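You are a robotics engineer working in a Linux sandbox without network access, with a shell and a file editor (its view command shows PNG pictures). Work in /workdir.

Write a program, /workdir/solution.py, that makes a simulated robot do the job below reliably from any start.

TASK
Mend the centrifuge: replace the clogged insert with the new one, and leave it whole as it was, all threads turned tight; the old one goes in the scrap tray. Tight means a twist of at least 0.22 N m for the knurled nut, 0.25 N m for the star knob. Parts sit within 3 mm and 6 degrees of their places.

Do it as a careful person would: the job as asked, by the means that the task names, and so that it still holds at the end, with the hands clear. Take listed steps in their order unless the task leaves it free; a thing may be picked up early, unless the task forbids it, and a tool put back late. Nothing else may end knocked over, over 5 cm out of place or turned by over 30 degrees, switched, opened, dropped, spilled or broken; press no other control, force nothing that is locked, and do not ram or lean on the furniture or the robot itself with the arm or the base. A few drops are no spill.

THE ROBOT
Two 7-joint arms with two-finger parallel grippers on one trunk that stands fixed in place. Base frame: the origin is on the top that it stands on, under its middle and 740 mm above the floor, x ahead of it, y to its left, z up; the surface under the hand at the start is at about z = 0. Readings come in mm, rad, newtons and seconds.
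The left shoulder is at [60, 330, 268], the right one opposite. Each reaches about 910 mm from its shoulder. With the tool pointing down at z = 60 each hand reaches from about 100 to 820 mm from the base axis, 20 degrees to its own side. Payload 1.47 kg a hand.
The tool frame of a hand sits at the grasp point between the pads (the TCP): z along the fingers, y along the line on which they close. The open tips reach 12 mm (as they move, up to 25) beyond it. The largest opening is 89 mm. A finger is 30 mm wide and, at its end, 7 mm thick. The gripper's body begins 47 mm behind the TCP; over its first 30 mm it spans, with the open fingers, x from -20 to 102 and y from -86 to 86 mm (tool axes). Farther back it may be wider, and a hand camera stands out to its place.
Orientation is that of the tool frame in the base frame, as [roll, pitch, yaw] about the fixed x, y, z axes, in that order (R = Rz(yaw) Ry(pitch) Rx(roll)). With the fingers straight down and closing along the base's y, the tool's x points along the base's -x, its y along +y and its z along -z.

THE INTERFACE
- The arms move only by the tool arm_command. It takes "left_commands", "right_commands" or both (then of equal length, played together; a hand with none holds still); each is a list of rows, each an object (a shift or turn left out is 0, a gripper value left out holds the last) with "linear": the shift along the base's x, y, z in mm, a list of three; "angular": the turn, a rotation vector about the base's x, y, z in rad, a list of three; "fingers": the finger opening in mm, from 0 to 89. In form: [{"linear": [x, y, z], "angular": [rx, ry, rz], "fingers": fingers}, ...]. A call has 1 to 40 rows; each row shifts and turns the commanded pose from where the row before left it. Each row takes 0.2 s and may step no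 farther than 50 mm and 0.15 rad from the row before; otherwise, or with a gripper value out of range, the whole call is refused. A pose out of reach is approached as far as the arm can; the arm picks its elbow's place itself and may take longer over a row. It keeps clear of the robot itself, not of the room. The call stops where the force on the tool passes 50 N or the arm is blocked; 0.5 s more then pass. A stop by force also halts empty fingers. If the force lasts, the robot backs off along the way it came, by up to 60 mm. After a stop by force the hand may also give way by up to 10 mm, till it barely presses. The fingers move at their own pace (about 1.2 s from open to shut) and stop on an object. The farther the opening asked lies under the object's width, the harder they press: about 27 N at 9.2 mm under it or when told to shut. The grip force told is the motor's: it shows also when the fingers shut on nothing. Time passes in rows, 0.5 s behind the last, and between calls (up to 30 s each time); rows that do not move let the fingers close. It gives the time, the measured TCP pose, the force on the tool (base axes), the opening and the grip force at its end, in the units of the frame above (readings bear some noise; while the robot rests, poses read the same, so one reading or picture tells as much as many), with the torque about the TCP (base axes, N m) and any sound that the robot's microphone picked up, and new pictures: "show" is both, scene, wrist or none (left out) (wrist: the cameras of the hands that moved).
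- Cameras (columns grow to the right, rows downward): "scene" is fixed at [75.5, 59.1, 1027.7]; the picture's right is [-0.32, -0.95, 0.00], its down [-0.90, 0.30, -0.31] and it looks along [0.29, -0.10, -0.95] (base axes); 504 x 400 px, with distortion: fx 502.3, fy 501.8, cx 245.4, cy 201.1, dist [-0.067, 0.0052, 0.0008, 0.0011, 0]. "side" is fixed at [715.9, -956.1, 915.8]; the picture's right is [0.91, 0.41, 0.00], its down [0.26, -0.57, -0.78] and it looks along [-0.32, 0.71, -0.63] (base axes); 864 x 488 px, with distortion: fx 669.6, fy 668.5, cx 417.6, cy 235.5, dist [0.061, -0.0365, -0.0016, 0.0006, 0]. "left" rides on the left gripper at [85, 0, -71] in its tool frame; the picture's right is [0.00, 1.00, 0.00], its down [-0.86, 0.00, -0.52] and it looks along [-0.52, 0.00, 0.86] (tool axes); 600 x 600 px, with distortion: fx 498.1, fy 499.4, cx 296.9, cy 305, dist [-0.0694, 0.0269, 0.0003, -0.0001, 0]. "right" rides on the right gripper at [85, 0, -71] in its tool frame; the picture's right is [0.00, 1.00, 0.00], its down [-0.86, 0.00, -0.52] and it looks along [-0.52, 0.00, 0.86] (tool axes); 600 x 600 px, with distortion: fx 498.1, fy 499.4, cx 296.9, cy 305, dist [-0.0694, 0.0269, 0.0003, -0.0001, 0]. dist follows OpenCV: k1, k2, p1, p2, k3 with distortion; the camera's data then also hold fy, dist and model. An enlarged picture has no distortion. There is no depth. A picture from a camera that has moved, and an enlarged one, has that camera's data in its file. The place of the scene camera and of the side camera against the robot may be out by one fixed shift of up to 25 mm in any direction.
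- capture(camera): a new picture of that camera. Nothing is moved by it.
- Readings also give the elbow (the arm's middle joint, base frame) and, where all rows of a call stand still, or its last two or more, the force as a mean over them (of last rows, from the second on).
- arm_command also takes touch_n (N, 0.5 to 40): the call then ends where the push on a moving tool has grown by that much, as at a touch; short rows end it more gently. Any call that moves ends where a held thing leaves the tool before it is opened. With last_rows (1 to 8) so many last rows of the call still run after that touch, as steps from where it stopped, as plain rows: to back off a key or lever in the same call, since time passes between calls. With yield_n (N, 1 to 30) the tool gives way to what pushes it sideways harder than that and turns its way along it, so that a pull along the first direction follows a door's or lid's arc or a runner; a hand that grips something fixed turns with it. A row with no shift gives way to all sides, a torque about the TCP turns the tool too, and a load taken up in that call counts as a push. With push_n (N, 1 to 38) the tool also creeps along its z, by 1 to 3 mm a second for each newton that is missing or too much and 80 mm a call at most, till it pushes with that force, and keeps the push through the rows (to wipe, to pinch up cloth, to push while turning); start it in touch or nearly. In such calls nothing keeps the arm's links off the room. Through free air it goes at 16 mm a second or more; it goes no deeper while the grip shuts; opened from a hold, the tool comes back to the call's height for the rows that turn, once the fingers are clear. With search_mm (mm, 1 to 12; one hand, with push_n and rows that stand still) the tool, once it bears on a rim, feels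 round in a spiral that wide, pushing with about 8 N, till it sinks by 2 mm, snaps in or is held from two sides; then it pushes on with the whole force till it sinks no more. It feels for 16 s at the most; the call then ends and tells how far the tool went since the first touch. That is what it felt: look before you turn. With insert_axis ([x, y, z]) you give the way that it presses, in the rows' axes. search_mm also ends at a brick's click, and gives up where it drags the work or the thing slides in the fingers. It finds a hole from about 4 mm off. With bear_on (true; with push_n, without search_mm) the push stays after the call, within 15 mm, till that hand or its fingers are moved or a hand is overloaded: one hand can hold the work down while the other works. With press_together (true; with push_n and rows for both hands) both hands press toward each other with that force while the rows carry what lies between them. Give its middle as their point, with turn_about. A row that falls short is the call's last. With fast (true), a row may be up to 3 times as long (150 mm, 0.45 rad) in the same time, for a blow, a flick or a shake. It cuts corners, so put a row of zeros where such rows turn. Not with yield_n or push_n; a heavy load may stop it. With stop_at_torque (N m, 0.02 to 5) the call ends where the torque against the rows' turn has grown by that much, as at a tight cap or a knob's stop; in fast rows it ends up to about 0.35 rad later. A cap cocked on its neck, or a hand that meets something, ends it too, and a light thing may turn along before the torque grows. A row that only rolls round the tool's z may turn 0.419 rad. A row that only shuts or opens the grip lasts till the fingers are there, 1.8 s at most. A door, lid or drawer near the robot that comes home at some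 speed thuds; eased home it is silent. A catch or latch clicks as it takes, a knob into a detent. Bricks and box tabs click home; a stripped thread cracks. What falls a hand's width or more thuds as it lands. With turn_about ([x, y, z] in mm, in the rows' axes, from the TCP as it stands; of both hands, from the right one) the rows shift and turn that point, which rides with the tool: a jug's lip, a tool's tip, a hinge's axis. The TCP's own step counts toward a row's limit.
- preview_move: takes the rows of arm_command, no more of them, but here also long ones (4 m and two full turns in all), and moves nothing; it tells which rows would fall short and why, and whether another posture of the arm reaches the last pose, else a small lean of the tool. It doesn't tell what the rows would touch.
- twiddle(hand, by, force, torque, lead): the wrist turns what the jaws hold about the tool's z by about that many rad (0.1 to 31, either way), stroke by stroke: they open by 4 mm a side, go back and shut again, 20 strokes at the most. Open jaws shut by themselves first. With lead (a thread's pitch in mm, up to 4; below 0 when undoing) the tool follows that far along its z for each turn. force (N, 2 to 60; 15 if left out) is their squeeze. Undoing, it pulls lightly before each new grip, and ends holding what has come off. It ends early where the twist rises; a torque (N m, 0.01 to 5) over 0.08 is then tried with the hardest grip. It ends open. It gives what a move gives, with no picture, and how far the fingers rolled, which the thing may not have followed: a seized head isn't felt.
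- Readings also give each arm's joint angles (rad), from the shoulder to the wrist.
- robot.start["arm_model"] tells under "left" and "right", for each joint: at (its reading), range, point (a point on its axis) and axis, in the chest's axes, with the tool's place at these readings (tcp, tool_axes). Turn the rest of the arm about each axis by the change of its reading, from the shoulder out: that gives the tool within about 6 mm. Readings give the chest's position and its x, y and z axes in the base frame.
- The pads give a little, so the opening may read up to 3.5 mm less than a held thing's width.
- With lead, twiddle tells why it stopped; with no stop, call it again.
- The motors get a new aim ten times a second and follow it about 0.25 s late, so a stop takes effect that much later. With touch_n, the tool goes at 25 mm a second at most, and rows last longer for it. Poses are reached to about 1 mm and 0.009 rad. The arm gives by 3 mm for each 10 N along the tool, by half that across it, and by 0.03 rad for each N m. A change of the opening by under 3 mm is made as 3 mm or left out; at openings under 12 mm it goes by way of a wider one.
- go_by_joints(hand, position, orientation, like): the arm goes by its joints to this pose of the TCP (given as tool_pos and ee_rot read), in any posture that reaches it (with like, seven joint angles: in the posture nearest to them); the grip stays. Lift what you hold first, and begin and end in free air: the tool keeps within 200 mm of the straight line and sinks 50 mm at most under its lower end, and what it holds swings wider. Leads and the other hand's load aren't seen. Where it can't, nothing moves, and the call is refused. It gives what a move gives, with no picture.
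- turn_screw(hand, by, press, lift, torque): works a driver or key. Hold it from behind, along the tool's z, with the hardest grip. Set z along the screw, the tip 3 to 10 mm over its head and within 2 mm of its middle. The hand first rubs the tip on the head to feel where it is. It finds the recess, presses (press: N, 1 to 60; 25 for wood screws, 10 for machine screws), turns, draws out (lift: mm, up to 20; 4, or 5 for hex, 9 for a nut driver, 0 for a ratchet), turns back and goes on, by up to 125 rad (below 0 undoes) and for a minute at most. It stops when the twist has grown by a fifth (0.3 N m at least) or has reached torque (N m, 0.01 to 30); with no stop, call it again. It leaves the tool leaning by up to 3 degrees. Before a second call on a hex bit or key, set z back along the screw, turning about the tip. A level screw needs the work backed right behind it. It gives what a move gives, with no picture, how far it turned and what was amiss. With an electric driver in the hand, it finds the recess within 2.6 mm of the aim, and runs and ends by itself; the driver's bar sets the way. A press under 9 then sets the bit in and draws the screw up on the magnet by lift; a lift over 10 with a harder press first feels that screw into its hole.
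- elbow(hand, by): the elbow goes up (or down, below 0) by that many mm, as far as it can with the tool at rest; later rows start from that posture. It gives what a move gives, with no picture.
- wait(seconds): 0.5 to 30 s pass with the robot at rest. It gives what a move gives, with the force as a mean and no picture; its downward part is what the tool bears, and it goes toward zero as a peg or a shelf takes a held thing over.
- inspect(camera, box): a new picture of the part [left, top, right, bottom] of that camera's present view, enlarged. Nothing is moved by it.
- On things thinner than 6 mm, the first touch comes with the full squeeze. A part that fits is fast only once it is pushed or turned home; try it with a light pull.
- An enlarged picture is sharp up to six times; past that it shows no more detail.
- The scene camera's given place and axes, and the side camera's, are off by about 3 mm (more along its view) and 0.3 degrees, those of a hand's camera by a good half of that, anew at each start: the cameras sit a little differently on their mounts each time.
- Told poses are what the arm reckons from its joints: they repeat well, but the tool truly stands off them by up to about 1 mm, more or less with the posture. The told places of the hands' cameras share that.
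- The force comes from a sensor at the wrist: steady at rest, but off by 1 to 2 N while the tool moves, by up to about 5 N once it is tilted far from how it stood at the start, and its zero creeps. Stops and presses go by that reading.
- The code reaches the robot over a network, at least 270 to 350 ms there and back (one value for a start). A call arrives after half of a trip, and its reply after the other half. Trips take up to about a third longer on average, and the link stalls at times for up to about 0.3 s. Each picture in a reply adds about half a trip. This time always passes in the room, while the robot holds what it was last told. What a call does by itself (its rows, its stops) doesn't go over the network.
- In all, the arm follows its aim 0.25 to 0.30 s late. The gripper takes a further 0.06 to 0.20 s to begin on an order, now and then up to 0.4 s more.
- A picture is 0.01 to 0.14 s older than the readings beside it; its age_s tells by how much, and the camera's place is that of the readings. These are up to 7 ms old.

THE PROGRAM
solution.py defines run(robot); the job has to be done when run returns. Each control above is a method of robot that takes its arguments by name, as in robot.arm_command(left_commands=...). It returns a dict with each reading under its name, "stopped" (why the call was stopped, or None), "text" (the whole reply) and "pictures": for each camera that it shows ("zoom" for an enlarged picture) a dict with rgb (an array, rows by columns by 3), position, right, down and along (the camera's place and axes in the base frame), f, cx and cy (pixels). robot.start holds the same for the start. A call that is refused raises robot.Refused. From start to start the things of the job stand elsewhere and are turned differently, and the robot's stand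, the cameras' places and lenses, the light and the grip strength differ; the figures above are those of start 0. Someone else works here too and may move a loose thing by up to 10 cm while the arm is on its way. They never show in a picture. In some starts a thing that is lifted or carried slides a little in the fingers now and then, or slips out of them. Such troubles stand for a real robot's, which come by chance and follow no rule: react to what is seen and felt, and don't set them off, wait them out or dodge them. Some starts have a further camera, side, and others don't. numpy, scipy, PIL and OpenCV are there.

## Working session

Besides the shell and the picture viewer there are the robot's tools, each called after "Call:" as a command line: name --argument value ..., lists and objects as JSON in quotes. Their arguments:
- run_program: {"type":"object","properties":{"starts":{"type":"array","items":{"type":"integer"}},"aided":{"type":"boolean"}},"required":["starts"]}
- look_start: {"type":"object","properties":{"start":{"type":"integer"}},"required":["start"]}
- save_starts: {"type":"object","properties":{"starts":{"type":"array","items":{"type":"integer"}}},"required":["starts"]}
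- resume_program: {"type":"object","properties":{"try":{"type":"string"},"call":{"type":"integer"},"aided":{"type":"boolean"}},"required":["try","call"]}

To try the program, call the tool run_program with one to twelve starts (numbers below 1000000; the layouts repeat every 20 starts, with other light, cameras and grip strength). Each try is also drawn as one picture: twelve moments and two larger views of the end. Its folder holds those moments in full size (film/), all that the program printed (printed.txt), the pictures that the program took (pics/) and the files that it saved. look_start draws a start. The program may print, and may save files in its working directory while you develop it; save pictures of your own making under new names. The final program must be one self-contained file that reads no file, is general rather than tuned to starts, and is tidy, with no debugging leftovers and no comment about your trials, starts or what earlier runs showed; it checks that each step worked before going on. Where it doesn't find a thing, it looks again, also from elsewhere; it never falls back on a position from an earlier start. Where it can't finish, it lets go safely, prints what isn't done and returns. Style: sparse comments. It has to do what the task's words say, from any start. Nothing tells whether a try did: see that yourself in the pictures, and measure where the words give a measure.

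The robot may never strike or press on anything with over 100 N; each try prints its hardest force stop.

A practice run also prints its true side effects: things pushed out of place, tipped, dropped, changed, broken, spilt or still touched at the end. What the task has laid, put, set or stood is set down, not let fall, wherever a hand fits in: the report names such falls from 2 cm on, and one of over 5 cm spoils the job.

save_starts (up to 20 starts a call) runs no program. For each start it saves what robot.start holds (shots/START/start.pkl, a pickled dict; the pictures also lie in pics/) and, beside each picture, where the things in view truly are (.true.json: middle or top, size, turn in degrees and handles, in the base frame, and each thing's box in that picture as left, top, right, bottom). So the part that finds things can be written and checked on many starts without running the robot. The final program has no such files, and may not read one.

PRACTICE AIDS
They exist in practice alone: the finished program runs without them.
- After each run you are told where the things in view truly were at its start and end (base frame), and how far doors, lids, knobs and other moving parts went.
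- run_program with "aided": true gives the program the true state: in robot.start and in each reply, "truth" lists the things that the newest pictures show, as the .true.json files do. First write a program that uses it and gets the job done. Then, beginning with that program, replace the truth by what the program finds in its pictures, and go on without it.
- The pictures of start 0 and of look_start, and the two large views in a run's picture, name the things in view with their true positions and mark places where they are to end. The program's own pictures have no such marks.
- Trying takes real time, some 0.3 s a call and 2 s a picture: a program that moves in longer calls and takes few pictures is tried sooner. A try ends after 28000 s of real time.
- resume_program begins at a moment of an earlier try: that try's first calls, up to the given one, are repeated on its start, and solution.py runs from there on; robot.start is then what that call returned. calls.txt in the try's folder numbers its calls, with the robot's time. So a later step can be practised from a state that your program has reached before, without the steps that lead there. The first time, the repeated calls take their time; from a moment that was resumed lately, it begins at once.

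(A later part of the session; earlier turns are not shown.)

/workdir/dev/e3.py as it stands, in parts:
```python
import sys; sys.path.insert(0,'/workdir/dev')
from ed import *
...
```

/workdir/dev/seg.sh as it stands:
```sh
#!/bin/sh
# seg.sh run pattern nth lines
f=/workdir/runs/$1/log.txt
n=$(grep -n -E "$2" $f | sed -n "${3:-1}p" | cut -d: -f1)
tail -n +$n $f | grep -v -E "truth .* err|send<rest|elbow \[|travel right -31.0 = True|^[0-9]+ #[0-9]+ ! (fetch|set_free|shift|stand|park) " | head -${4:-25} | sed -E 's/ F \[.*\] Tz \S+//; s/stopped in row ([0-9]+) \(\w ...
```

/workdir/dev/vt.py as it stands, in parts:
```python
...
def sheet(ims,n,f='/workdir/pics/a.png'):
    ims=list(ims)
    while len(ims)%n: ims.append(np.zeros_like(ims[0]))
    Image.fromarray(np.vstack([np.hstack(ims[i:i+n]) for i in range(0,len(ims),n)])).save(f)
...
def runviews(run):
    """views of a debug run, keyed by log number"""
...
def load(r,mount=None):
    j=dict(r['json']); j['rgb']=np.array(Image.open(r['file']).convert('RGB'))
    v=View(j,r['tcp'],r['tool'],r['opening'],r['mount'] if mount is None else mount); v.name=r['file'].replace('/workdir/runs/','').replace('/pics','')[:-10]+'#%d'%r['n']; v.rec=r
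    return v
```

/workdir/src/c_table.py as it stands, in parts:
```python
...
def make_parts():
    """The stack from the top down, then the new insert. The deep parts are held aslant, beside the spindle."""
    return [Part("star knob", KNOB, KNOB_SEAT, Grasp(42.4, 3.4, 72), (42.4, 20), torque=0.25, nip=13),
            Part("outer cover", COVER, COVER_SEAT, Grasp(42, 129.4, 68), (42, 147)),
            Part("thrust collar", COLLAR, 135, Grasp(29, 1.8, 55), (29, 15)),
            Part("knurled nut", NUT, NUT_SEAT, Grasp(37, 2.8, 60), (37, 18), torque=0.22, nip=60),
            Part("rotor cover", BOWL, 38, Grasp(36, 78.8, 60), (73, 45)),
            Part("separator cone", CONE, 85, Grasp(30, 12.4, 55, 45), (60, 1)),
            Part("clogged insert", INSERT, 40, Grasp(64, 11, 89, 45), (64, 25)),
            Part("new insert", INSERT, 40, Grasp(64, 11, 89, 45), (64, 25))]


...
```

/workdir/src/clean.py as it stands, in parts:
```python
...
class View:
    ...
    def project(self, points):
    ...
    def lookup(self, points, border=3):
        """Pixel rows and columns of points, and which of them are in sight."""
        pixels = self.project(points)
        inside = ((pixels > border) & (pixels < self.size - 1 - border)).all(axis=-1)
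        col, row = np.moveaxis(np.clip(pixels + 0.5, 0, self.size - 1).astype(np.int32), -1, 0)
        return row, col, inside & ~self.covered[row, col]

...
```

View /workdir/pics/a.png

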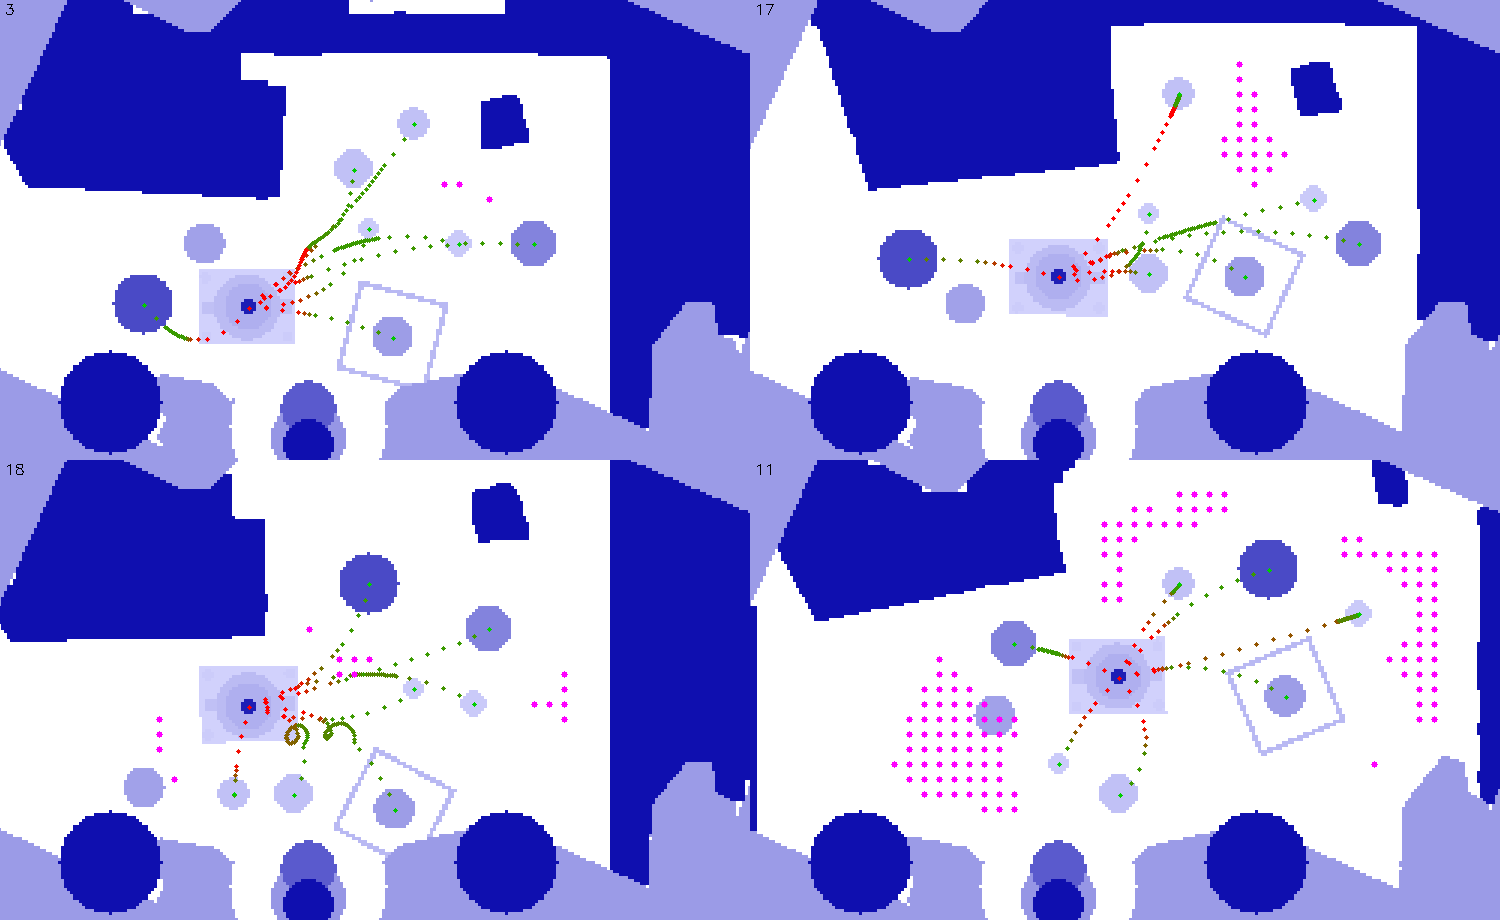

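```bash
cd /workdir; dev/seg.sh 022_start4 "TELL.*found 1153" 1 60 150 | grep -v "fallen\|find_tray\|travel right -31" | head -34; echo; dev/seg.sh 022_start10 "TELL.*found 1094" 1 30 150 | grep -v "fallen\|find_tray"| head -24
```

```text
1153 #700 TELL   found 1153s separator cone est [501.0, 33.0, 18.0] lean 124 true ([500.0, 31.0, 18.0], 125)
1157 #702   r send<follow<attempt 7 [466.3, 4.5, 420.2] q7 0 q [39, -13, 0, 112, 0] w 88.3 0.2  ['stops so far: 1, the hardest at 52 N']
1159 #704 > park separator cone
1159 #704 > set_free separator cone G(30 12.4 t45)
1159 #704 > shift separator cone G(30 12.4 t45)
1167 #706   r send<follow<attempt 25 [449.4, -511.4, 419.7] q7 3 q [11, -8, -32, 93, -4] w 88.3 0.0  ['stops so far: 1, the hardest at 52 N']
1167 #706 < travel right 0.0 = True
1167 #706 > pick_up left separator cone G(60 -18.0 t0) 4
1175 #708   l send<follow<attempt 33 [493.9, 27.0, 320.4] q7 -108 q [46, 10, -13, 90, 2] w 88.8 0.1  ['stops so far: 1, the hardest at 52 N']
1175 #708 < travel left 0 78.5 88 = True
1184 #709   l send<feel<pick_up 11 [493.7, 27.5, 103.4] q7 -110 w 88.8 0.1  ['stops so far: 1, the hardest at 52 N']
1184 #710    sight CONE P([494.72, 25.2, 26.94] y-151 l124 s0.85) d [0.38, -1.76, 2.65]
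1186 #711   l send<settle<pick_up 2 [495.6, 25.9, 103.9] q7 -111 w 88.8 0.0  ['stops so far: 1, the hardest at 52 N']
1190 #712   l send<feel<pick_up 4 [495.6, 25.7, 27.9] q7 -112 w 88.8 0.1  ['stops so far: 1, the hardest at 52 N']
1192 #713   l send<fingers<close_on 1 [495.7, 25.9, 28.3] q7 -112 w 59.6 27.2  ['stops so far: 1, the hardest at 52 N']
1194 #714   l send<follow<go 6 [495.5, 26.6, 70.3] q7 -111 w 59.6 27.9  ['stops so far: 1, the hardest at 52 N']
1194 #715    sight_load CONE P([496.06, 25.04, 68.76] y-151 l124 s0.95) d [1.54, -0.86, -0.18]
1194 #715 < pick_up = True
1194 #715 > stand left G(30 12.4 t45)
1194 #715 > set_down left
1202 #717   l send<follow<attempt 30 [377.3, -25.6, 95.7] q7 12 q [56, 37, -18, 89, 22] w 59.2 26.4  ['stops so far: 1, the hardest at 52 N']
1202 #717 < travel left 34.1 45 = True
1202 #718    sight_load CONE P([377.83, -24.41, 94.83] y-109 l90 s0.89) d [0.42, -0.42, 0.72]
1207 #719   l send<feel<set_down 13 [378.2, -26.5, 32.1] q7 10 w 59.2 26.9 STOP10 the force on the tool changed by as much as was asked; the  ['stops 
1209 #720   l send<fingers<release 1 [378.2, -26.5, 32.1] q7 10 w 88.1 0.1  ['stops so far: 1, the hardest at 52 N']
1209 #721    sight CONE P([367.35, -23.87, 31.13] y-109 l90 s0.23) d [-11.38, 1.43, -0.11]
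1209 #721 ! set_down the separator cone is not where it was
1209 #721 > recover separator cone
1211 #722   r send<fingers<back_off 1 [449.7, -511.1, 419.7] q7 4 w 88.3 0.1  ['stops so far: 1, the hardest at 52 N']
1212 #723   l send<fingers<back_off 1 [378.2, -26.5, 32.1] q7 10 w 88.1 0.1  ['stops so far: 1, the hardest at 52 N']
1214 #724   l send<feel<back_off 2 [378.0, -26.5, 57.1] q7 11 w 88.1 0.1  ['stops so far: 1, the hardest at 52 N']
1223 #726   l send<follow<attempt 40 [310.7, 686.6, 374.9] q7 36 q [12, -10, -62, 97, -6] w 88.1 0.1  ['stops so far: 1, the hardest at 52 N']
1225 #727   l send<follow<attempt 6 [207.1, 733.7, 420.1] q7 42 q [3, -16, -60, 92, -14] w 88.1 0.0  ['stops so far: 1, the hardest at 52 N']
1226 #728 < travel left 0.0 = True

1094 #566 TELL   found 1094s separator cone est [211.0, 185.0, 13.0] lean 179 true ([210.0, 185.0, 11.0], 180)
1099 #568   r send<follow<attempt 7 [200.5, 150.5, 419.6] q7 -155 q [23, 26, 81, 73, 141] w 87.6 0.1  
1102 #571 > park separator cone
1102 #571 > set_free separator cone G(30 12.4 t45)
1102 #571 > shift separator cone G(30 12.4 t45)
1102 #571 > pick_up right separator cone G(60 -18.0 t45) 8
1102 #572   preview row 5, 6 (row 5: joint 6 at its end ; short by 17.0 mm and 0.157 rad; another posture of the arm reaches the last pose)
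1102 #573   preview row 5, 6 (row 5: joint 5, 6 at its end ; short by 21.0 mm and 0.192 rad; another posture of the arm reaches the last pose)
1102 #573 < travel right 45 40.1 88 = False
1102 #573 < pick_up = False
1102 #573 > pick_up right separator cone G(60 -18.0 t-45) 8
1107 #575   r send<follow<attempt 9 [211.2, 181.6, 70.0] q7 -159 q [53, 20, 21, 126, 143] w 87.6 0.0  
1107 #575 < travel right -45 40.1 88 = True
1108 #576   r send<feel<pick_up 1 [211.1, 181.7, 70.0] q7 -159 w 87.6 0.1  
1108 #577    sight CONE P([210.02, 185.74, 23.59] y-180 l180 s0.96) d [-0.34, 0.22, -0.66]
1110 #578   r send<settle<pick_up 2 [210.1, 182.2, 69.8] q7 -158 w 87.6 0.1  
1113 #579   r send<feel<pick_up 3 [209.3, 182.1, 29.5] q7 -159 w 87.6 0.1  
1115 #580   r send<fingers<close_on 1 [209.4, 182.0, 29.8] q7 -159 w 58.4 27.5  
1118 #581   r send<follow<go 6 [209.9, 182.1, 71.5] q7 -151 w 58.4 27.2  
1118 #582    sight_load CONE P([209.93, 185.77, 65.23] y-180 l180 s0.95) d [-0.59, -0.07, -0.06]
1118 #582 < pick_up = True
1118 #582 > stand right G(30 12.4 t45)
1118 #582 > set_down right
1123 #584   r send<follow<attempt 16 [200.1, 103.1, 93.5] q7 -13 q [84, 45, -11, 79, -2] w 58.4 27.2  
```

```bash
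cd /workdir; cat > dev/t19.py <<'E'
import sys; sys.path.insert(0,'/workdir/dev')
from vt import *
ims=[]
for s in (0,6,10,12,2,3,8,9):
    d,V=runviews("022_start%d"%s); best=None
    for n,r in V.items():
        t=r['truth'].get('thrust collar')
        if t and t['centre'][2]<8:
            dist=np.linalg.norm(np.array(t['centre'])-r['told'])
            v=load(r) if best is None or dist<best[0] else None
            if v and v.lookup(np.array(t['centre']),50)[2]: best=dist,v,t
    dist,v,t=best; foot=np.array(t['centre'])
    c=v.project(foot); r=int(24*v.focal[0]/dist)
    im=cv2.resize(cv2.getRectSubPix(v.rgb,(2*r,2*r),tuple(map(float,c))),(330,330),interpolation=cv2.INTER_CUBIC)
    cv2.putText(im,'%d tilt %d d %d'%(s,t['tilt'],dist),(3,14),0,.5,(255,255,0)); ims.append(im)
sheet(ims,4)
E
python3 dev/t19.py
```

```text
(no output)
```

View /workdir/pics/a.png

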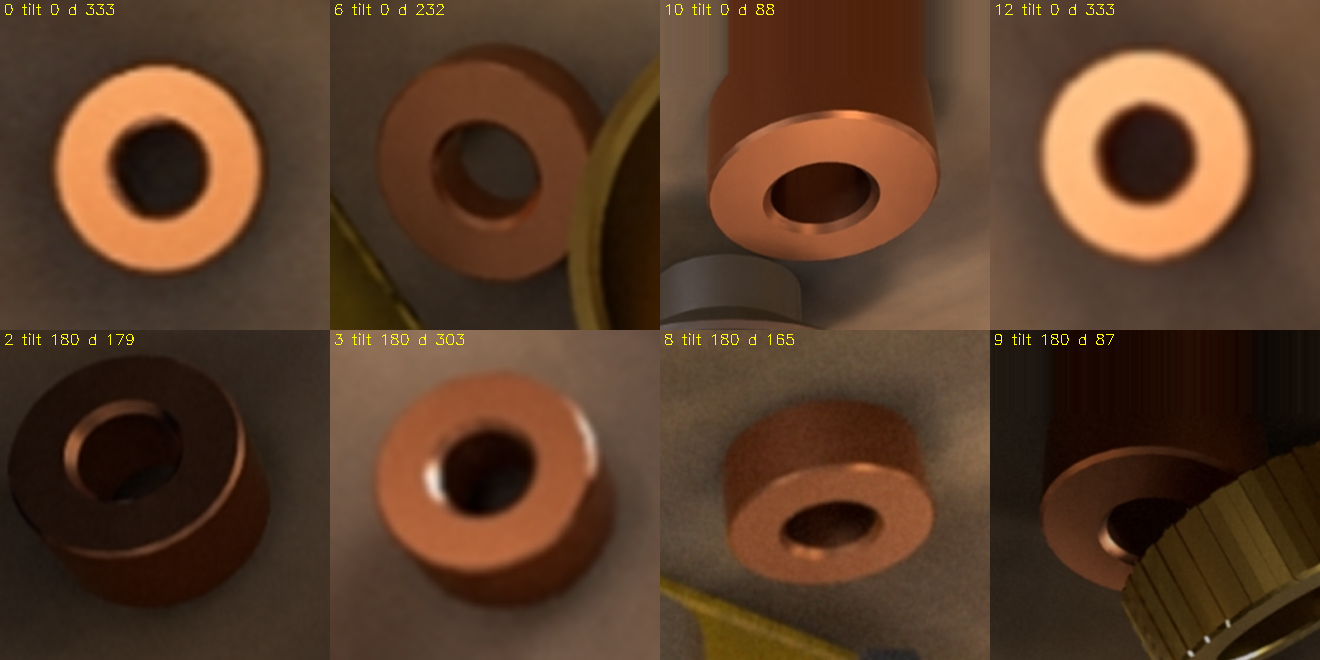

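```bash
cd /workdir; wc -l src/*.py solution.py; cat src/b_arm.py
```

```text
   454 src/a_vision.py
   256 src/b_arm.py
   323 src/c_table.py
  1606 src/clean.py
   573 src/d_job.py
    98 src/z_debug.py
    55 src/z_exp.py
  1704 solution.py
  5069 total


# ---------------------------------------------------------------- arms

class Mishap(Exception):
    """A step went wrong; it may be tried again after a new look."""


class Failure(Exception):
    """The job cannot be carried on."""


def orient(azimuth, tilt=0.0):
    """Tool axes. The camera trails the azimuth; a tilt leans the fingers toward it, camera underneath."""
    return Rotation.from_euler("yz", [-tilt, azimuth], degrees=True).as_matrix() @ np.diag([-1.0, 1.0, -1.0])


def heading(degrees):
    angle = np.radians(degrees)
    return np.stack([np.cos(angle), np.sin(angle), 0 * angle], axis=-1)


def pointing(azimuth, tilt):
    return heading(azimuth) * np.sin(np.radians(tilt)) - UP * np.cos(np.radians(tilt))


def nearest(angle, to, period=360.0):
    return to + (angle - to + period / 2) % period - period / 2


def gripper_points(opening):
    """Points that fill out the gripper, its camera and the wrist, in tool axes."""
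    tip, half = finger_reach(opening), opening / 2
    boxes = [(-15, 15, half + 13, tip - 42, tip), (-20, 20, half + 42, -80, tip - 42), (-36, 36, 45, -150, -80),
             (-58, -30, 25, -120, -83), (33, 85, 20, -120, -90), (69, 108, 24, -98, -82), (85, 98, 24, -80, -67),
             (-48, 48, 48, -300, -150)]
    points = []
    for x0, x1, y, z0, z1 in boxes:
        steps = [np.linspace(a, b, int((b - a) / 12) + 2) for a, b in ((x0, x1), (-y, y), (z0, z1))]
        grid = np.stack(np.meshgrid(*steps), axis=-1).reshape(-1, 3)
        points.append(grid[((grid == grid.min(axis=0)) | (grid == grid.max(axis=0))).any(axis=1)])
    return np.vstack(points)


class Hand:
    def __init__(self, robot, side):
        self.robot, self.side = robot, side
        self.sign = 1 if side == "left" else -1
        self.shoulder = np.array([60.0, 330.0 * self.sign, 268.0])
        self.reading = robot.start
        self.mount = np.zeros(3)
        self.load = self.hold = self.grasp = None
        self.azimuth = self.neutral(self.position) + self.wrist
        self.resync()

    def read(self, name):
        return np.array(self.reading[f"{self.side}_{name}"], float)

    @property
    def position(self):
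        return self.read("tool_pos")

    @property
    def axes(self):
        return Rotation.from_euler("xyz", self.read("ee_rot")).as_matrix()

    @property
    def opening(self):
        return float(self.read("opening"))

    @property
    def wrist(self):
        """The last joint's angle, counted like the azimuth."""
        return self.sign * np.degrees(self.read("joint angles")[6])

    @property
    def carried(self):
        """Where the held part is, by the last look at it."""
        return Pose(self.position + self.axes @ self.hold.foot, self.axes @ self.hold.axes)

    def carry(self, part, pose):
        self.load, self.hold = part, Pose((pose.foot - self.position) @ self.axes, self.axes.T @ pose.axes)

    def load_at(self, tilt):
        """How the held part would lie about the TCP at azimuth zero."""
        axes = orient(0, tilt)
        return Pose(axes @ self.hold.foot, axes @ self.hold.axes)

    def level_load(self):
        """Plans to stand the held part, or let it tip onto its foot; failing that, to lay it on its side."""
        shape, axis = self.load.shape, self.hold.axes[:, 2]
        tilt = np.degrees(np.arctan2(-axis[0], -axis[2]))
        if abs(tilt) > 45 + 0.7 * np.degrees(np.arctan2(shape.radius, shape.height / 2)):
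            tilt -= 90 * np.sign(tilt)
        grasp = replace(self.grasp, low=0, tilt=float(np.clip(tilt, -45, 45)))
        self.grasp = replace(grasp, low=max(-shape.extent(self.load_at(grasp.tilt))[0] - grasp.height, 0))

    def bearing(self, point):
        return np.degrees(np.arctan2(point[..., 1] - self.shoulder[1], point[..., 0] - self.shoulder[0]))

    def neutral(self, point):
        """The azimuth that has the wrist in mid-range."""
        return self.bearing(point) + 180 * self.sign

    def reaches(self, tcp, azimuth, tilt):
        along = pointing(azimuth, tilt)
        way = tcp - 247 * along - self.shoulder
        lengthwise = (way * along).sum(axis=-1)
        across = np.sqrt((way ** 2).sum(axis=-1) - lengthwise ** 2)
        return (np.hypot(across - 76, lengthwise) < 615) & (np.hypot(way[..., 0], way[..., 1]) > 170)

    def points(self, opening=None):
        """The gripper and its load, in tool axes."""
        points = gripper_points(self.opening if opening is None else opening)
        if self.load:
            shape = self.load.shape
            hull = [r * heading(a) + z * UP for a in range(0, 360, 20) for r in (shape.radius, shape.radius / 2)
                    for z in (0, shape.height / 2, shape.height)]
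            points = np.vstack([points, self.hold.place(np.array(hull))])
        return points

    def resync(self):
        axes = self.axes
        self.azimuth = nearest(np.degrees(np.arctan2(-axes[0, 1], axes[1, 1])), self.azimuth)
        self.tilt = np.degrees(np.arctan2(-axes[2, 0], -axes[2, 2]))
        self.aim = axes

    def send(self, rows, **options):
        """Plays rows; tells whether all of them ran."""
        for i in range(0, len(rows), 40):
            self.reading = self.robot.arm_command(**{f"{self.side}_commands": rows[i:i + 40]}, **options)
            if self.reading["stopped"]:
                break
        if self.load and self.opening < self.grasp.width - 6:
            part, self.load = self.load, None
            part.pose = self.carried
            self.azimuth = self.neutral(self.position) + self.wrist
            self.resync()
            raise Mishap(f"the {part.name} slipped out of the fingers")
        return not self.reading["stopped"]

    def rows(self, poses, step=45.0, turn=8.0):
        rows, last, aim = [], np.r_[self.position, self.azimuth, self.tilt], self.aim
        for pose in poses:
            way = np.r_[pose] - last
            count = int(max(np.linalg.norm(way[:3]) / step, np.hypot(*way[3:]) / turn)) + 1
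            for i in range(1, count + 1):
                axes = orient(*(last + way * i / count)[3:])
                vector = Rotation.from_matrix(axes @ aim.T).as_rotvec()
                rows.append({"linear": (way[:3] / count).tolist(), "angular": vector.tolist()})
                aim = axes
            last = last + way
        return rows

    def can_follow(self, poses):
        rows = self.rows(poses[:1] + poses[:0:-max(len(poses) // 12, 1)][::-1], 400, 60)
        return "every row is in reach" in self.robot.preview_move(**{f"{self.side}_commands": rows})["text"]

    def follow(self, poses, fingers=None, step=45.0):
        """Goes through poses of (position, azimuth, tilt) in free air."""
        rows = self.rows(poses, step)
        if fingers is not None:
            rows[0]["fingers"] = fingers
        done = self.send(rows + [{}])
        goal, self.azimuth, self.tilt = poses[-1]
        self.aim = orient(self.azimuth, self.tilt)
        astray = Rotation.from_matrix(self.axes @ self.aim.T).magnitude()
        if not done or astray > 0.04 or np.linalg.norm(self.position - goal) > 8:
            self.azimuth = self.neutral(self.position) + self.wrist
            self.resync()
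            raise Mishap(f"the {self.side} arm did not arrive")

    def go(self, goal, step=45.0):
        self.follow([(goal, self.azimuth, self.tilt)], step=step)

    def settle(self, goal):
        """A fine correction that gives up where it meets something."""
        for slack in (0.6, 0.9):
            way = goal - self.position
            count = int(np.linalg.norm(way) / 5) + 1
            if np.linalg.norm(way) > slack and not self.send([{"linear": (way / count).tolist()}] * count + [{}], touch_n=5):
                return

    def raise_elbow(self):
        """Slanted grasps leave the elbow swung out, which costs reach."""
        aside = heading(self.bearing(self.position - 247 * self.axes[:, 2]) + 90)
        if abs(aside @ (self.read("elbow") - self.shoulder)) > 60:
            with suppress(self.robot.Refused):
                self.reading = self.robot.elbow(hand=self.side, by=150)

    def unwind(self):
        """Takes the arm back to its plain posture if the shoulder has wound round; tells whether it had."""
        if abs(self.read("joint angles")[2]) < 1.0:
            return False
        self.feel(450, 15)
        bearing = self.bearing(self.position)
        goal = at(self.shoulder + 400 * heading(bearing), 450)
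        angles = Rotation.from_matrix(orient(self.neutral(goal))).as_euler("xyz")
        with suppress(self.robot.Refused):
            self.reading = self.robot.go_by_joints(hand=self.side, position=goal.tolist(), orientation=angles.tolist(),
                                                   like=[-self.sign * np.radians(bearing), -0.2, 0, 1.8, 0, 1.6, 0])
            self.azimuth = self.neutral(goal)
            self.resync()
        return True

    def feel(self, z, force, slow=()):
        """Goes straight to height z unless it touches something; it creeps through the height bands in slow."""
        here, sign = self.position[2], np.sign(z - self.position[2])
        rows = []
        while sign * (z - here) > 0.05:
            ahead = [sign * ((low if sign > 0 else high) - here) for low, high in slow]
            creep = any(low - 0.1 <= here <= high + 0.1 for low, high in slow)
            length = min([1.5 if creep else 20.0, abs(z - here)] + [a for a in ahead if a > 0.1])
            rows.append({"linear": [0, 0, sign * length]})
            here += sign * length
        return self.send(rows, touch_n=force) if rows else True

    def roll(self, degrees, rise=0.0, pace=23.0, **options):
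        """Turns about the upright while rising by so much; tells whether it got to the end."""
        if abs(degrees) < 1:
            return True
        count = int(abs(degrees) / pace) + 1
        row = {"linear": [0, 0, rise / count], "angular": [0, 0, np.radians(degrees / count)]}
        start = self.wrist
        try:
            done = self.send([row] * count, **options)
        except self.robot.Refused:
            if pace <= 8:
                raise
            return self.roll(degrees, rise, 8.0, **options)
        if not done:
            yaw = np.degrees(np.arctan2(-self.axes[0, 1], self.axes[1, 1]))
            degrees = nearest(yaw, self.azimuth + self.wrist - start) - self.azimuth
        self.azimuth += degrees
        self.aim = spin(degrees) @ self.aim
        return done

    def rest(self):
        self.send([{}] * 3)

    def fingers(self, opening):
        self.send([{"fingers": float(opening)}])

    def close_on(self, part, pose):
        self.fingers(0)
        if not -3.5 < self.opening - self.grasp.width < (8 if part.shape is KNOB else 2.5):
            raise Mishap(f"the fingers missed the {part.name}")
        self.carry(part, pose)

    def release(self, opening):
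        self.load = None
        self.fingers(opening)

    def look(self):
        picture = self.robot.capture(camera=self.side)["pictures"][self.side]
        return View(picture, self.position, self.axes, self.opening, self.mount)
```

```bash
cd /workdir; cat src/c_table.py
```

```text
# ---------------------------------------------------------------- the table

@dataclass(frozen=True)
class Grasp:
    """The shut fingers stand width apart and end low above the part's foot."""
    width: float
    low: float
    opening: float
    tilt: float = 0.0
    PAD = 19  # from the middle of a slanted pad down to its corner

    @property
    def height(self):
        lean = np.radians(self.tilt)
        return self.low + finger_reach(self.width) * np.cos(lean) + 15 * abs(np.sin(lean))

    def tcp(self, foot, azimuth):
        lean = np.radians(self.tilt)
        back = finger_reach(self.width) * np.sin(lean) - 15 * np.sign(lean) * (np.cos(lean) - 1 + abs(self.tilt) / 45)
        return foot + self.height * UP - back * heading(azimuth)

    def room(self, foot, azimuth):
        """The underside of the open gripper."""
        return self.tcp(foot, azimuth) + underside(gripper_points(self.opening) @ orient(azimuth, self.tilt).T)


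@dataclass(eq=False)
class Part:
    """waist is the width and height to take it by when it has tumbled; nip is the last turn, once it is tight."""
    name: str
    shape: Lathe
    seat: float
    grasp: Grasp
    waist: tuple
    torque: float = 0.0
    nip: float = 0.0
    pose: Pose = None

    @property
    def tumbled(self):
        return self.pose.lean > 20

    def grasps(self):
        """Other ways to take hold, for a cramped place or a tumbled part."""
        if self.tumbled:
            width, level = self.waist
            return [Grasp(width, level - Grasp.PAD, min(width + 28, 89), tilt) for tilt in (45, -45, 25, -25, 0)]
        return [Grasp(self.grasp.width, self.grasp.low + rise, self.grasp.width + 18, tilt)
                for rise in (0, 5) for tilt in (0, 20, -20, 35, -35)]

    def foot(self, grasp):
        """Where it would have to stand upright to be taken in the same way as it must be now."""
        if self.tumbled:
            waist = self.pose.place((grasp.low + grasp.PAD) * UP)
            return at(waist, max(waist[2] - grasp.PAD, max(self.shape.extent(self.pose)[0], 0) + 2.5) - grasp.low)
        neck = self.pose.place(grasp.low * UP)
        return at(neck, max(neck[2] - grasp.low, 0))


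def make_parts():
    """The stack from the top down, then the new insert. The deep parts are held aslant, beside the spindle."""
    return [Part("star knob", KNOB, KNOB_SEAT, Grasp(42.4, 3.4, 72), (42.4, 20), torque=0.25, nip=13),
            Part("outer cover", COVER, COVER_SEAT, Grasp(42, 129.4, 68), (42, 147)),
            Part("thrust collar", COLLAR, 135, Grasp(29, 1.8, 55), (29, 15)),
            Part("knurled nut", NUT, NUT_SEAT, Grasp(37, 2.8, 60), (37, 18), torque=0.22, nip=60),
            Part("rotor cover", BOWL, 38, Grasp(36, 78.8, 60), (73, 45)),
            Part("separator cone", CONE, 85, Grasp(30, 12.4, 55, 45), (60, 1)),
            Part("clogged insert", INSERT, 40, Grasp(64, 11, 89, 45), (64, 25)),
            Part("new insert", INSERT, 40, Grasp(64, 11, 89, 45), (64, 25))]


class Relief:
    """Heights above the table on a grid, and how far things stay clear of them."""
    CELL, CORNER, SIZE = 5.0, np.array([-250.0, -950.0]), (250, 380)
    XY = CORNER + CELL * np.stack(np.meshgrid(*map(np.arange, SIZE), indexing="ij"), axis=-1)

    def __init__(self, heights=None):
        self.heights = np.zeros(self.SIZE) if heights is None else heights.copy()
        self.levels = self.distances = None

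    @classmethod
    def cells(cls, points):
        index = np.clip((points[..., :2] - cls.CORNER) / cls.CELL + 0.5, 0, np.array(cls.SIZE) - 1).astype(np.int32)
        return index[..., 0], index[..., 1]

    @classmethod
    def within(cls, centre, radius):
        return np.hypot(cls.XY[..., 0] - centre[0], cls.XY[..., 1] - centre[1]) <= radius

    def lift(self, where, height):
        self.heights[where] = np.maximum(self.heights[where], height)

    def clearance(self, points):
        """Level distance from a set of points to whatever stands as high as they do."""
        if self.levels is None:
            self.levels = np.unique(self.heights[self.heights > 0])
            self.distances = np.array([cv2.distanceTransform(np.uint8(self.heights < level), cv2.DIST_L2, 5)
                                       for level in self.levels] + [np.full(self.SIZE, 200, np.float32)]) * self.CELL
        return self.distances[(np.searchsorted(self.levels, points[..., 2] - 2), *self.cells(points))].min(axis=-1)


def underside(points):
    """Keeps the lowest point of each small column."""
    points = points[np.argsort(points[:, 2])]
    return points[np.unique(np.round(points[:, :2] / 12), axis=0, return_index=True)[1]]


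def turned(points, azimuths):
    c, s = heading(azimuths)[..., :1], heading(azimuths)[..., 1:2]
    return np.stack([c * points[:, 0] - s * points[:, 1], s * points[:, 0] + c * points[:, 1], 0 * c + points[:, 2]], -1)


class Table:
    """What is known of the things on the table."""
    TALL = 290.0
    POSTS = ((-10, 0, 42), (60, 330, 85), (60, -330, 85))  # x, y, radius: the mast and the arms' feet
    MAST_FOOT = ((0, 0, 62, 65), (50, 0, 46, 125))  # x, y, radius, height
    FOREARM = ((70, 55, 72), (140, 20, 85))  # how far behind and below the wrist it may be, and how wide

    def __init__(self, parts):
        self.parts, self.axis, self.tray = parts, None, None
        self.fixed = np.zeros(Relief.SIZE)
        self.colour, self.shunned = None, []

    def bare(self, view):
        """The pixels that show the table's top."""
        warmth, green = view.warmth - self.colour[0], view.green - self.colour[1]
        return (warmth > -0.05 - 0.32 * abs(self.colour[0])) & (warmth < 0.35) & (np.abs(green) < 0.07)

    def chart(self, views, plate):
        """Takes whatever hides the table's top, and is no known thing, for a tall obstacle."""
        self.colour = [np.median(np.concatenate([getattr(view, k)[~view.covered] for view in views]))
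                       for k in ("warmth", "green")]
        floor = np.dstack([Relief.XY, np.zeros(Relief.SIZE)])
        seen, bare = np.zeros((2, *Relief.SIZE), bool)
        known = Relief.within(self.axis, PLATE.radius + 10) | Relief.within((20, 0), 130)
        for x, y, radius in self.POSTS:
            known |= Relief.within((x, y), radius)
        things = [(part.shape, part.pose) for part in self.parts if part.pose] + [(TRAY, self.tray)]
        for view in views:
            row, col, shown = view.lookup(floor)
            seen |= shown
            bare |= shown & self.bare(view)[row, col]
            for shape, pose in things:
                known |= shown & view.outline_mask(view.edges_of(shape, pose, 6)[0], 7)[row, col]
        strange = cv2.morphologyEx(np.uint8(seen & ~bare & ~known), cv2.MORPH_OPEN, np.ones((3, 3), np.uint8))
        _, labels, stats, _ = cv2.connectedComponentsWithStats(strange)
        boxes = np.isin(labels, np.flatnonzero((stats[:, 4] > 80) & (stats[:, 4] < 500)))
        relief = Relief()
        relief.lift(~seen & ~known, 60)
        relief.lift(cv2.distanceTransform(np.uint8(~boxes), cv2.DIST_L2, 5) < 7, 100)  # their shaded sides look like wood
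        relief.lift(cv2.morphologyEx(strange, cv2.MORPH_CLOSE, np.ones((9, 9), np.uint8)) > 0, self.TALL)
        for x, y, radius, height in self.MAST_FOOT:
            relief.lift(Relief.within((x, y), radius), height)
        u, v = np.moveaxis(np.abs(plate.own(floor)), -1, 0)[:2]
        slab, bolts, fittings = (u < 81) & (v < 63), np.hypot(u - 68, v - 50) < 9, (u < 75) & (v < 11)
        for where, height in ((slab, 6), (bolts, 11), (fittings, 23), (Relief.within(self.axis, 55), 28)):
            relief.lift(where, height)
        self.fixed = relief.heights

    def on_spindle(self, pose):
        return gap(pose.foot, self.axis) < 12 and pose.foot[2] > 20

    def in_tray(self, pose):
        return np.abs(self.tray.own(pose.place(20 * UP))[:2]).max() < TRAY.half[0] - 20 and pose.foot[2] < 40

    def stands_free(self, part):
        """Tells whether a part surely stands on its foot on the table, and on nothing else."""
        pose = part.pose
        return (pose.lean < 8 and not self.in_tray(pose)
                and self.relief([part]).clearance(at(pose.foot, 3)[None]) > part.shape.radius + 2)

    def blanked(self, view, skip):
        """The view without the known parts, so that they are not taken for another."""
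        view = view.without(BASE, upright(self.axis))
        for part in self.parts:
            if part.pose and part not in skip:
                view = view.without(part.shape, part.pose)
        return view

    def relief(self, skip=(), stray=0.0, spindle=True, posts=True):
        """stray widens the loose things, which someone may have moved."""
        relief = Relief(self.fixed)
        if spindle and self.axis is not None:
            relief.lift(Relief.within(self.axis, 39), 40)
            relief.lift(Relief.within(self.axis, 13), SPINDLE_TIP)
        for x, y, radius in self.POSTS:
            if posts:
                relief.lift(Relief.within((x, y), radius), 600)
        if self.tray:
            out = np.abs((Relief.XY - self.tray.foot[:2]) @ self.tray.axes[:2, :2]).max(axis=-1) - TRAY.half[0]
            relief.lift((out < 2 + stray) & (out > -6 - stray), TRAY.height)
        for part in self.parts:
            if part.pose and part not in skip and (spindle or not self.on_spindle(part.pose)):
                pose, shape = part.pose, part.shape
                ends = pose.place(np.linspace(0, shape.height, 4)[:, None] * UP)
                top = shape.extent(pose)[1]
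                for end in ends:
                    relief.lift(Relief.within(end, shape.radius + 2 + (0 if self.on_spindle(pose) else stray)), round(top))
        return relief

    @staticmethod
    def track(hand, goal, azimuth, tilt, turning, bulge):
        """Rows of x, y, azimuth and tilt that lead round the shoulder; the tool turns on the given part of the way."""
        far = [gap(p, hand.shoulder) for p in (hand.position, goal)]
        bearing = [hand.bearing(p) for p in (hand.position, goal)]
        roll = [hand.azimuth - bearing[0], azimuth - bearing[1]]
        s = np.linspace(0, 1, 400)
        turn = np.interp(s, turning, [0, 1])
        tilts = np.interp(turn, [0, 1], [hand.tilt, tilt])
        if abs(roll[1] - roll[0]) > 70 and max(hand.tilt, tilt) > 10:
            tilts = np.interp(turn, [0, 0.3, 0.7, 1], [hand.tilt, 0, 0, tilt])
            roll = np.interp(turn, [0.15 * (hand.tilt > 10), 1 - 0.15 * (tilt > 10)], roll)
        else:
            roll = np.interp(turn, [0, 1], roll)
        bearing, far = np.interp(s, [0, 1], bearing), np.interp(s, [0, 1], far)
        xy = (hand.shoulder + far[:, None] * heading(bearing))[:, :2]
        xy += np.outer(4 * s * (1 - s), bulge * unit(xy[-1] - xy[0])[::-1] * [1, -1])
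        path = np.c_[xy, bearing + roll, tilts]
        effort = np.r_[0, np.cumsum(np.maximum(np.hypot(*np.diff(xy, axis=0).T).clip(1e-6) / 30,
                                               np.hypot(*np.diff(path[:, 2:], axis=0).T) / 7.5))]
        marks = np.linspace(0, effort[-1], int(effort[-1]) + 2)
        return np.stack([np.interp(marks, effort, column) for column in path.T], axis=1)

    def routes(self, hand, goal, azimuth, tilt, opening=None):
        """Lists of poses that lead over everything to goal. A load is kept low, lest it fall far."""
        start, points = hand.position, hand.points(opening)
        relief = self.relief([hand.load], stray=15 if hand.load else 100, posts=False)
        relief.heights[Relief.within(hand.shoulder, 130)] = 0
        heights = cv2.dilate(relief.heights, np.ones((5, 5), np.uint8))
        ways = [((0, 1), 0)]
        if hand.load:
            ways = product(((0, 1), (0, 0.1), (0.2, 0.4), (0.4, 0.6), (0.6, 0.8), (0.9, 1)), (0, -60, 60))
        routes = []
        for turning, bulge in ways:
            path = self.track(hand, goal, azimuth, tilt, turning, bulge)
            swept = np.array([at(pose, 0) + points @ orient(*pose[2:]).T for pose in path])
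            if any(y * hand.sign <= 0 and np.hypot(swept[1:, :, 0] - x, swept[1:, :, 1] - y).min() < radius - 10
                   for x, y, radius in self.POSTS):
                continue
            need = maximum_filter1d((heights[Relief.cells(swept)] + 18 - swept[..., 2]).max(axis=1), 3 if hand.load else 5)
            need = np.maximum(need, min(start[2], goal[2]) if hand.load else np.linspace(start[2], goal[2], len(path)))
            need[[0, -1]] = np.maximum(need[[0, -1]], [start[2], goal[2]])
            levels = np.minimum(np.maximum.accumulate(need), np.maximum.accumulate(need[::-1])[::-1])
            steep = np.abs(np.diff(np.r_[start[2], levels])) > 45
            poses = [(at(pose, z), *pose[2:]) for pose, z in zip(path, levels)]
            poses = [pose for pose, count in zip(poses, 1 + steep + np.r_[steep[1:], 0]) for _ in range(count)]
            routes.append((np.clip(levels - levels.min() - 20, 3, 80).sum() + (len(routes) > 0) * 40, poses))
        return [poses for _, poses in sorted(routes, key=lambda route: route[0])]

    def stances(self, hand, feet, grasp, relief, margin=8, facing=None):
        """For each foot: azimuths to work from, and a mark for each that is below zero where it won't do."""
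        rolls = np.arange(-150, 151, 15.0)
        awkward = np.abs(np.abs(rolls) - 100) / 8 if grasp.tilt > 30 else np.abs(rolls) / 30
        azimuths = hand.neutral(feet)[:, None] + rolls
        if facing is not None:
            azimuths = nearest(facing, azimuths, 15)
        tcp = grasp.tcp(feet[:, None], azimuths)
        points = hand.points(grasp.opening) if grasp is hand.grasp else gripper_points(grasp.opening)
        points = underside(points @ orient(0, grasp.tilt).T)
        clear = np.stack([relief.clearance(tcp[:, k, None] + turned(points, azimuths[:, k]))
                          for k in range(len(rolls))], axis=1)
        usable = hand.reaches(tcp, azimuths, grasp.tilt) & hand.reaches(tcp + 130 * UP, azimuths, grasp.tilt)
        if grasp.tilt:
            wrist = tcp - 247 * pointing(azimuths, grasp.tilt)
            inward, things = heading(hand.bearing(wrist) + 180), Relief(relief.heights * (relief.heights <= self.TALL))
            for back, drop, radius in self.FOREARM:
                usable &= things.clearance((wrist + back * inward - drop * UP)[..., None, :]) > radius
        return azimuths, np.where(usable & (clear >= margin), 20 + np.minimum(clear, 40) - awkward, -1)

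    def azimuths(self, hand, foot, grasp, relief, margin=8, facing=None):
        azimuths, marks = self.stances(hand, foot[None], grasp, relief, margin, facing)
        return [azimuths[0, k] for k in np.argsort(-marks[0]) if marks[0, k] > 0]

    def approaches(self, hand, part, grasp, margin=8):
        """Stances to take a loose part from. One that lies is taken along its axis, from the side of its top."""
        foot, relief, top = part.foot(grasp), self.relief([part]), part.pose.axes[:, 2]
        if part.tumbled and part.pose.lean < 165:
            facing = np.degrees(np.arctan2(top[1], top[0])) + 180 * (grasp.tilt > 0)
            azimuths = [azimuth for azimuth in self.azimuths(hand, foot, grasp, relief, margin, facing)
                        if abs(nearest(facing, azimuth, 360 if grasp.tilt else 180) - azimuth) < 1]
        elif part.shape is KNOB:
            azimuths = [azimuth for azimuth in self.azimuths(hand, foot, grasp, relief, margin, part.pose.yaw)
                        if abs(nearest(part.pose.yaw, azimuth, 60) - azimuth) < 1]
        else:
            azimuths = self.azimuths(hand, foot, grasp, relief, margin)
        return [(grasp.tcp(foot, azimuth), azimuth) for azimuth in azimuths]

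    def landings(self, hand, spot, relief):
        """Stances to put the held part down from. One that is laid on its side has to be taken again aslant."""
        grasp = hand.grasp
        azimuths, top = self.azimuths(hand, spot, grasp, relief), hand.load_at(grasp.tilt).axes[0, 2]
        if abs(top) > 0.85:
            again = self.azimuths(hand, spot, Grasp(grasp.width, 5, 89, -45 * np.sign(top)), relief)
            azimuths.sort(key=lambda azimuth: (again + [azimuth]).index(azimuth))
        return [(grasp.tcp(spot, azimuth), azimuth) for azimuth in azimuths]

    def free_spots(self, part, uses, needed, relief, space):
        """Places to stand a part, best first, where each (hand, grasp) in uses can get at it."""
        feet = np.array([(x, y, 0.0) for x in np.arange(100, 700, 25) for y in np.arange(-750, 600, 25)])
        room = relief.clearance(feet[:, None]) - part.shape.radius
        good = room > space
        for points in needed:
            low = points[points[:, 2] < part.shape.height + 20]
            if len(low):
                good &= np.linalg.norm(feet[:, None, :2] - low[:, :2], axis=2).min(axis=1) > part.shape.radius + 25
        for foot in self.shunned:
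            good &= np.linalg.norm(feet - foot, axis=1) > 60
        for hand, _ in uses:
            good &= np.abs(np.hypot(*(feet - hand.shoulder)[:, :2].T) - 440) < 190
        feet, room = feet[good], room[good]
        marks = np.minimum(room, 70) - 0.12 * np.hypot(*(feet - self.axis)[:, :2].T)
        marks += 0.25 * np.minimum(relief.clearance(feet[:, None] + 200 * UP), 160)
        start = self.axis + 100 * unit(feet - self.axis)
        way = np.moveaxis(np.linspace(start, feet, 12), 0, 1) + 12 * UP
        marks += 0.5 * np.minimum(relief.clearance(way) - part.shape.radius, 0)
        for hand, grasp in uses:
            stances = self.stances(hand, feet, grasp, relief)[1]
            marks += np.where(stances.max(axis=1) > 0, stances.max(axis=1), -1e6) + 5 * np.minimum((stances > 0).sum(axis=1), 5)
            marks -= 0.25 * np.maximum(np.hypot(*(feet - hand.shoulder)[:, :2].T) - 500, 0)
        return [feet[k] for k in np.argsort(-marks) if marks[k] > -1e5]
```

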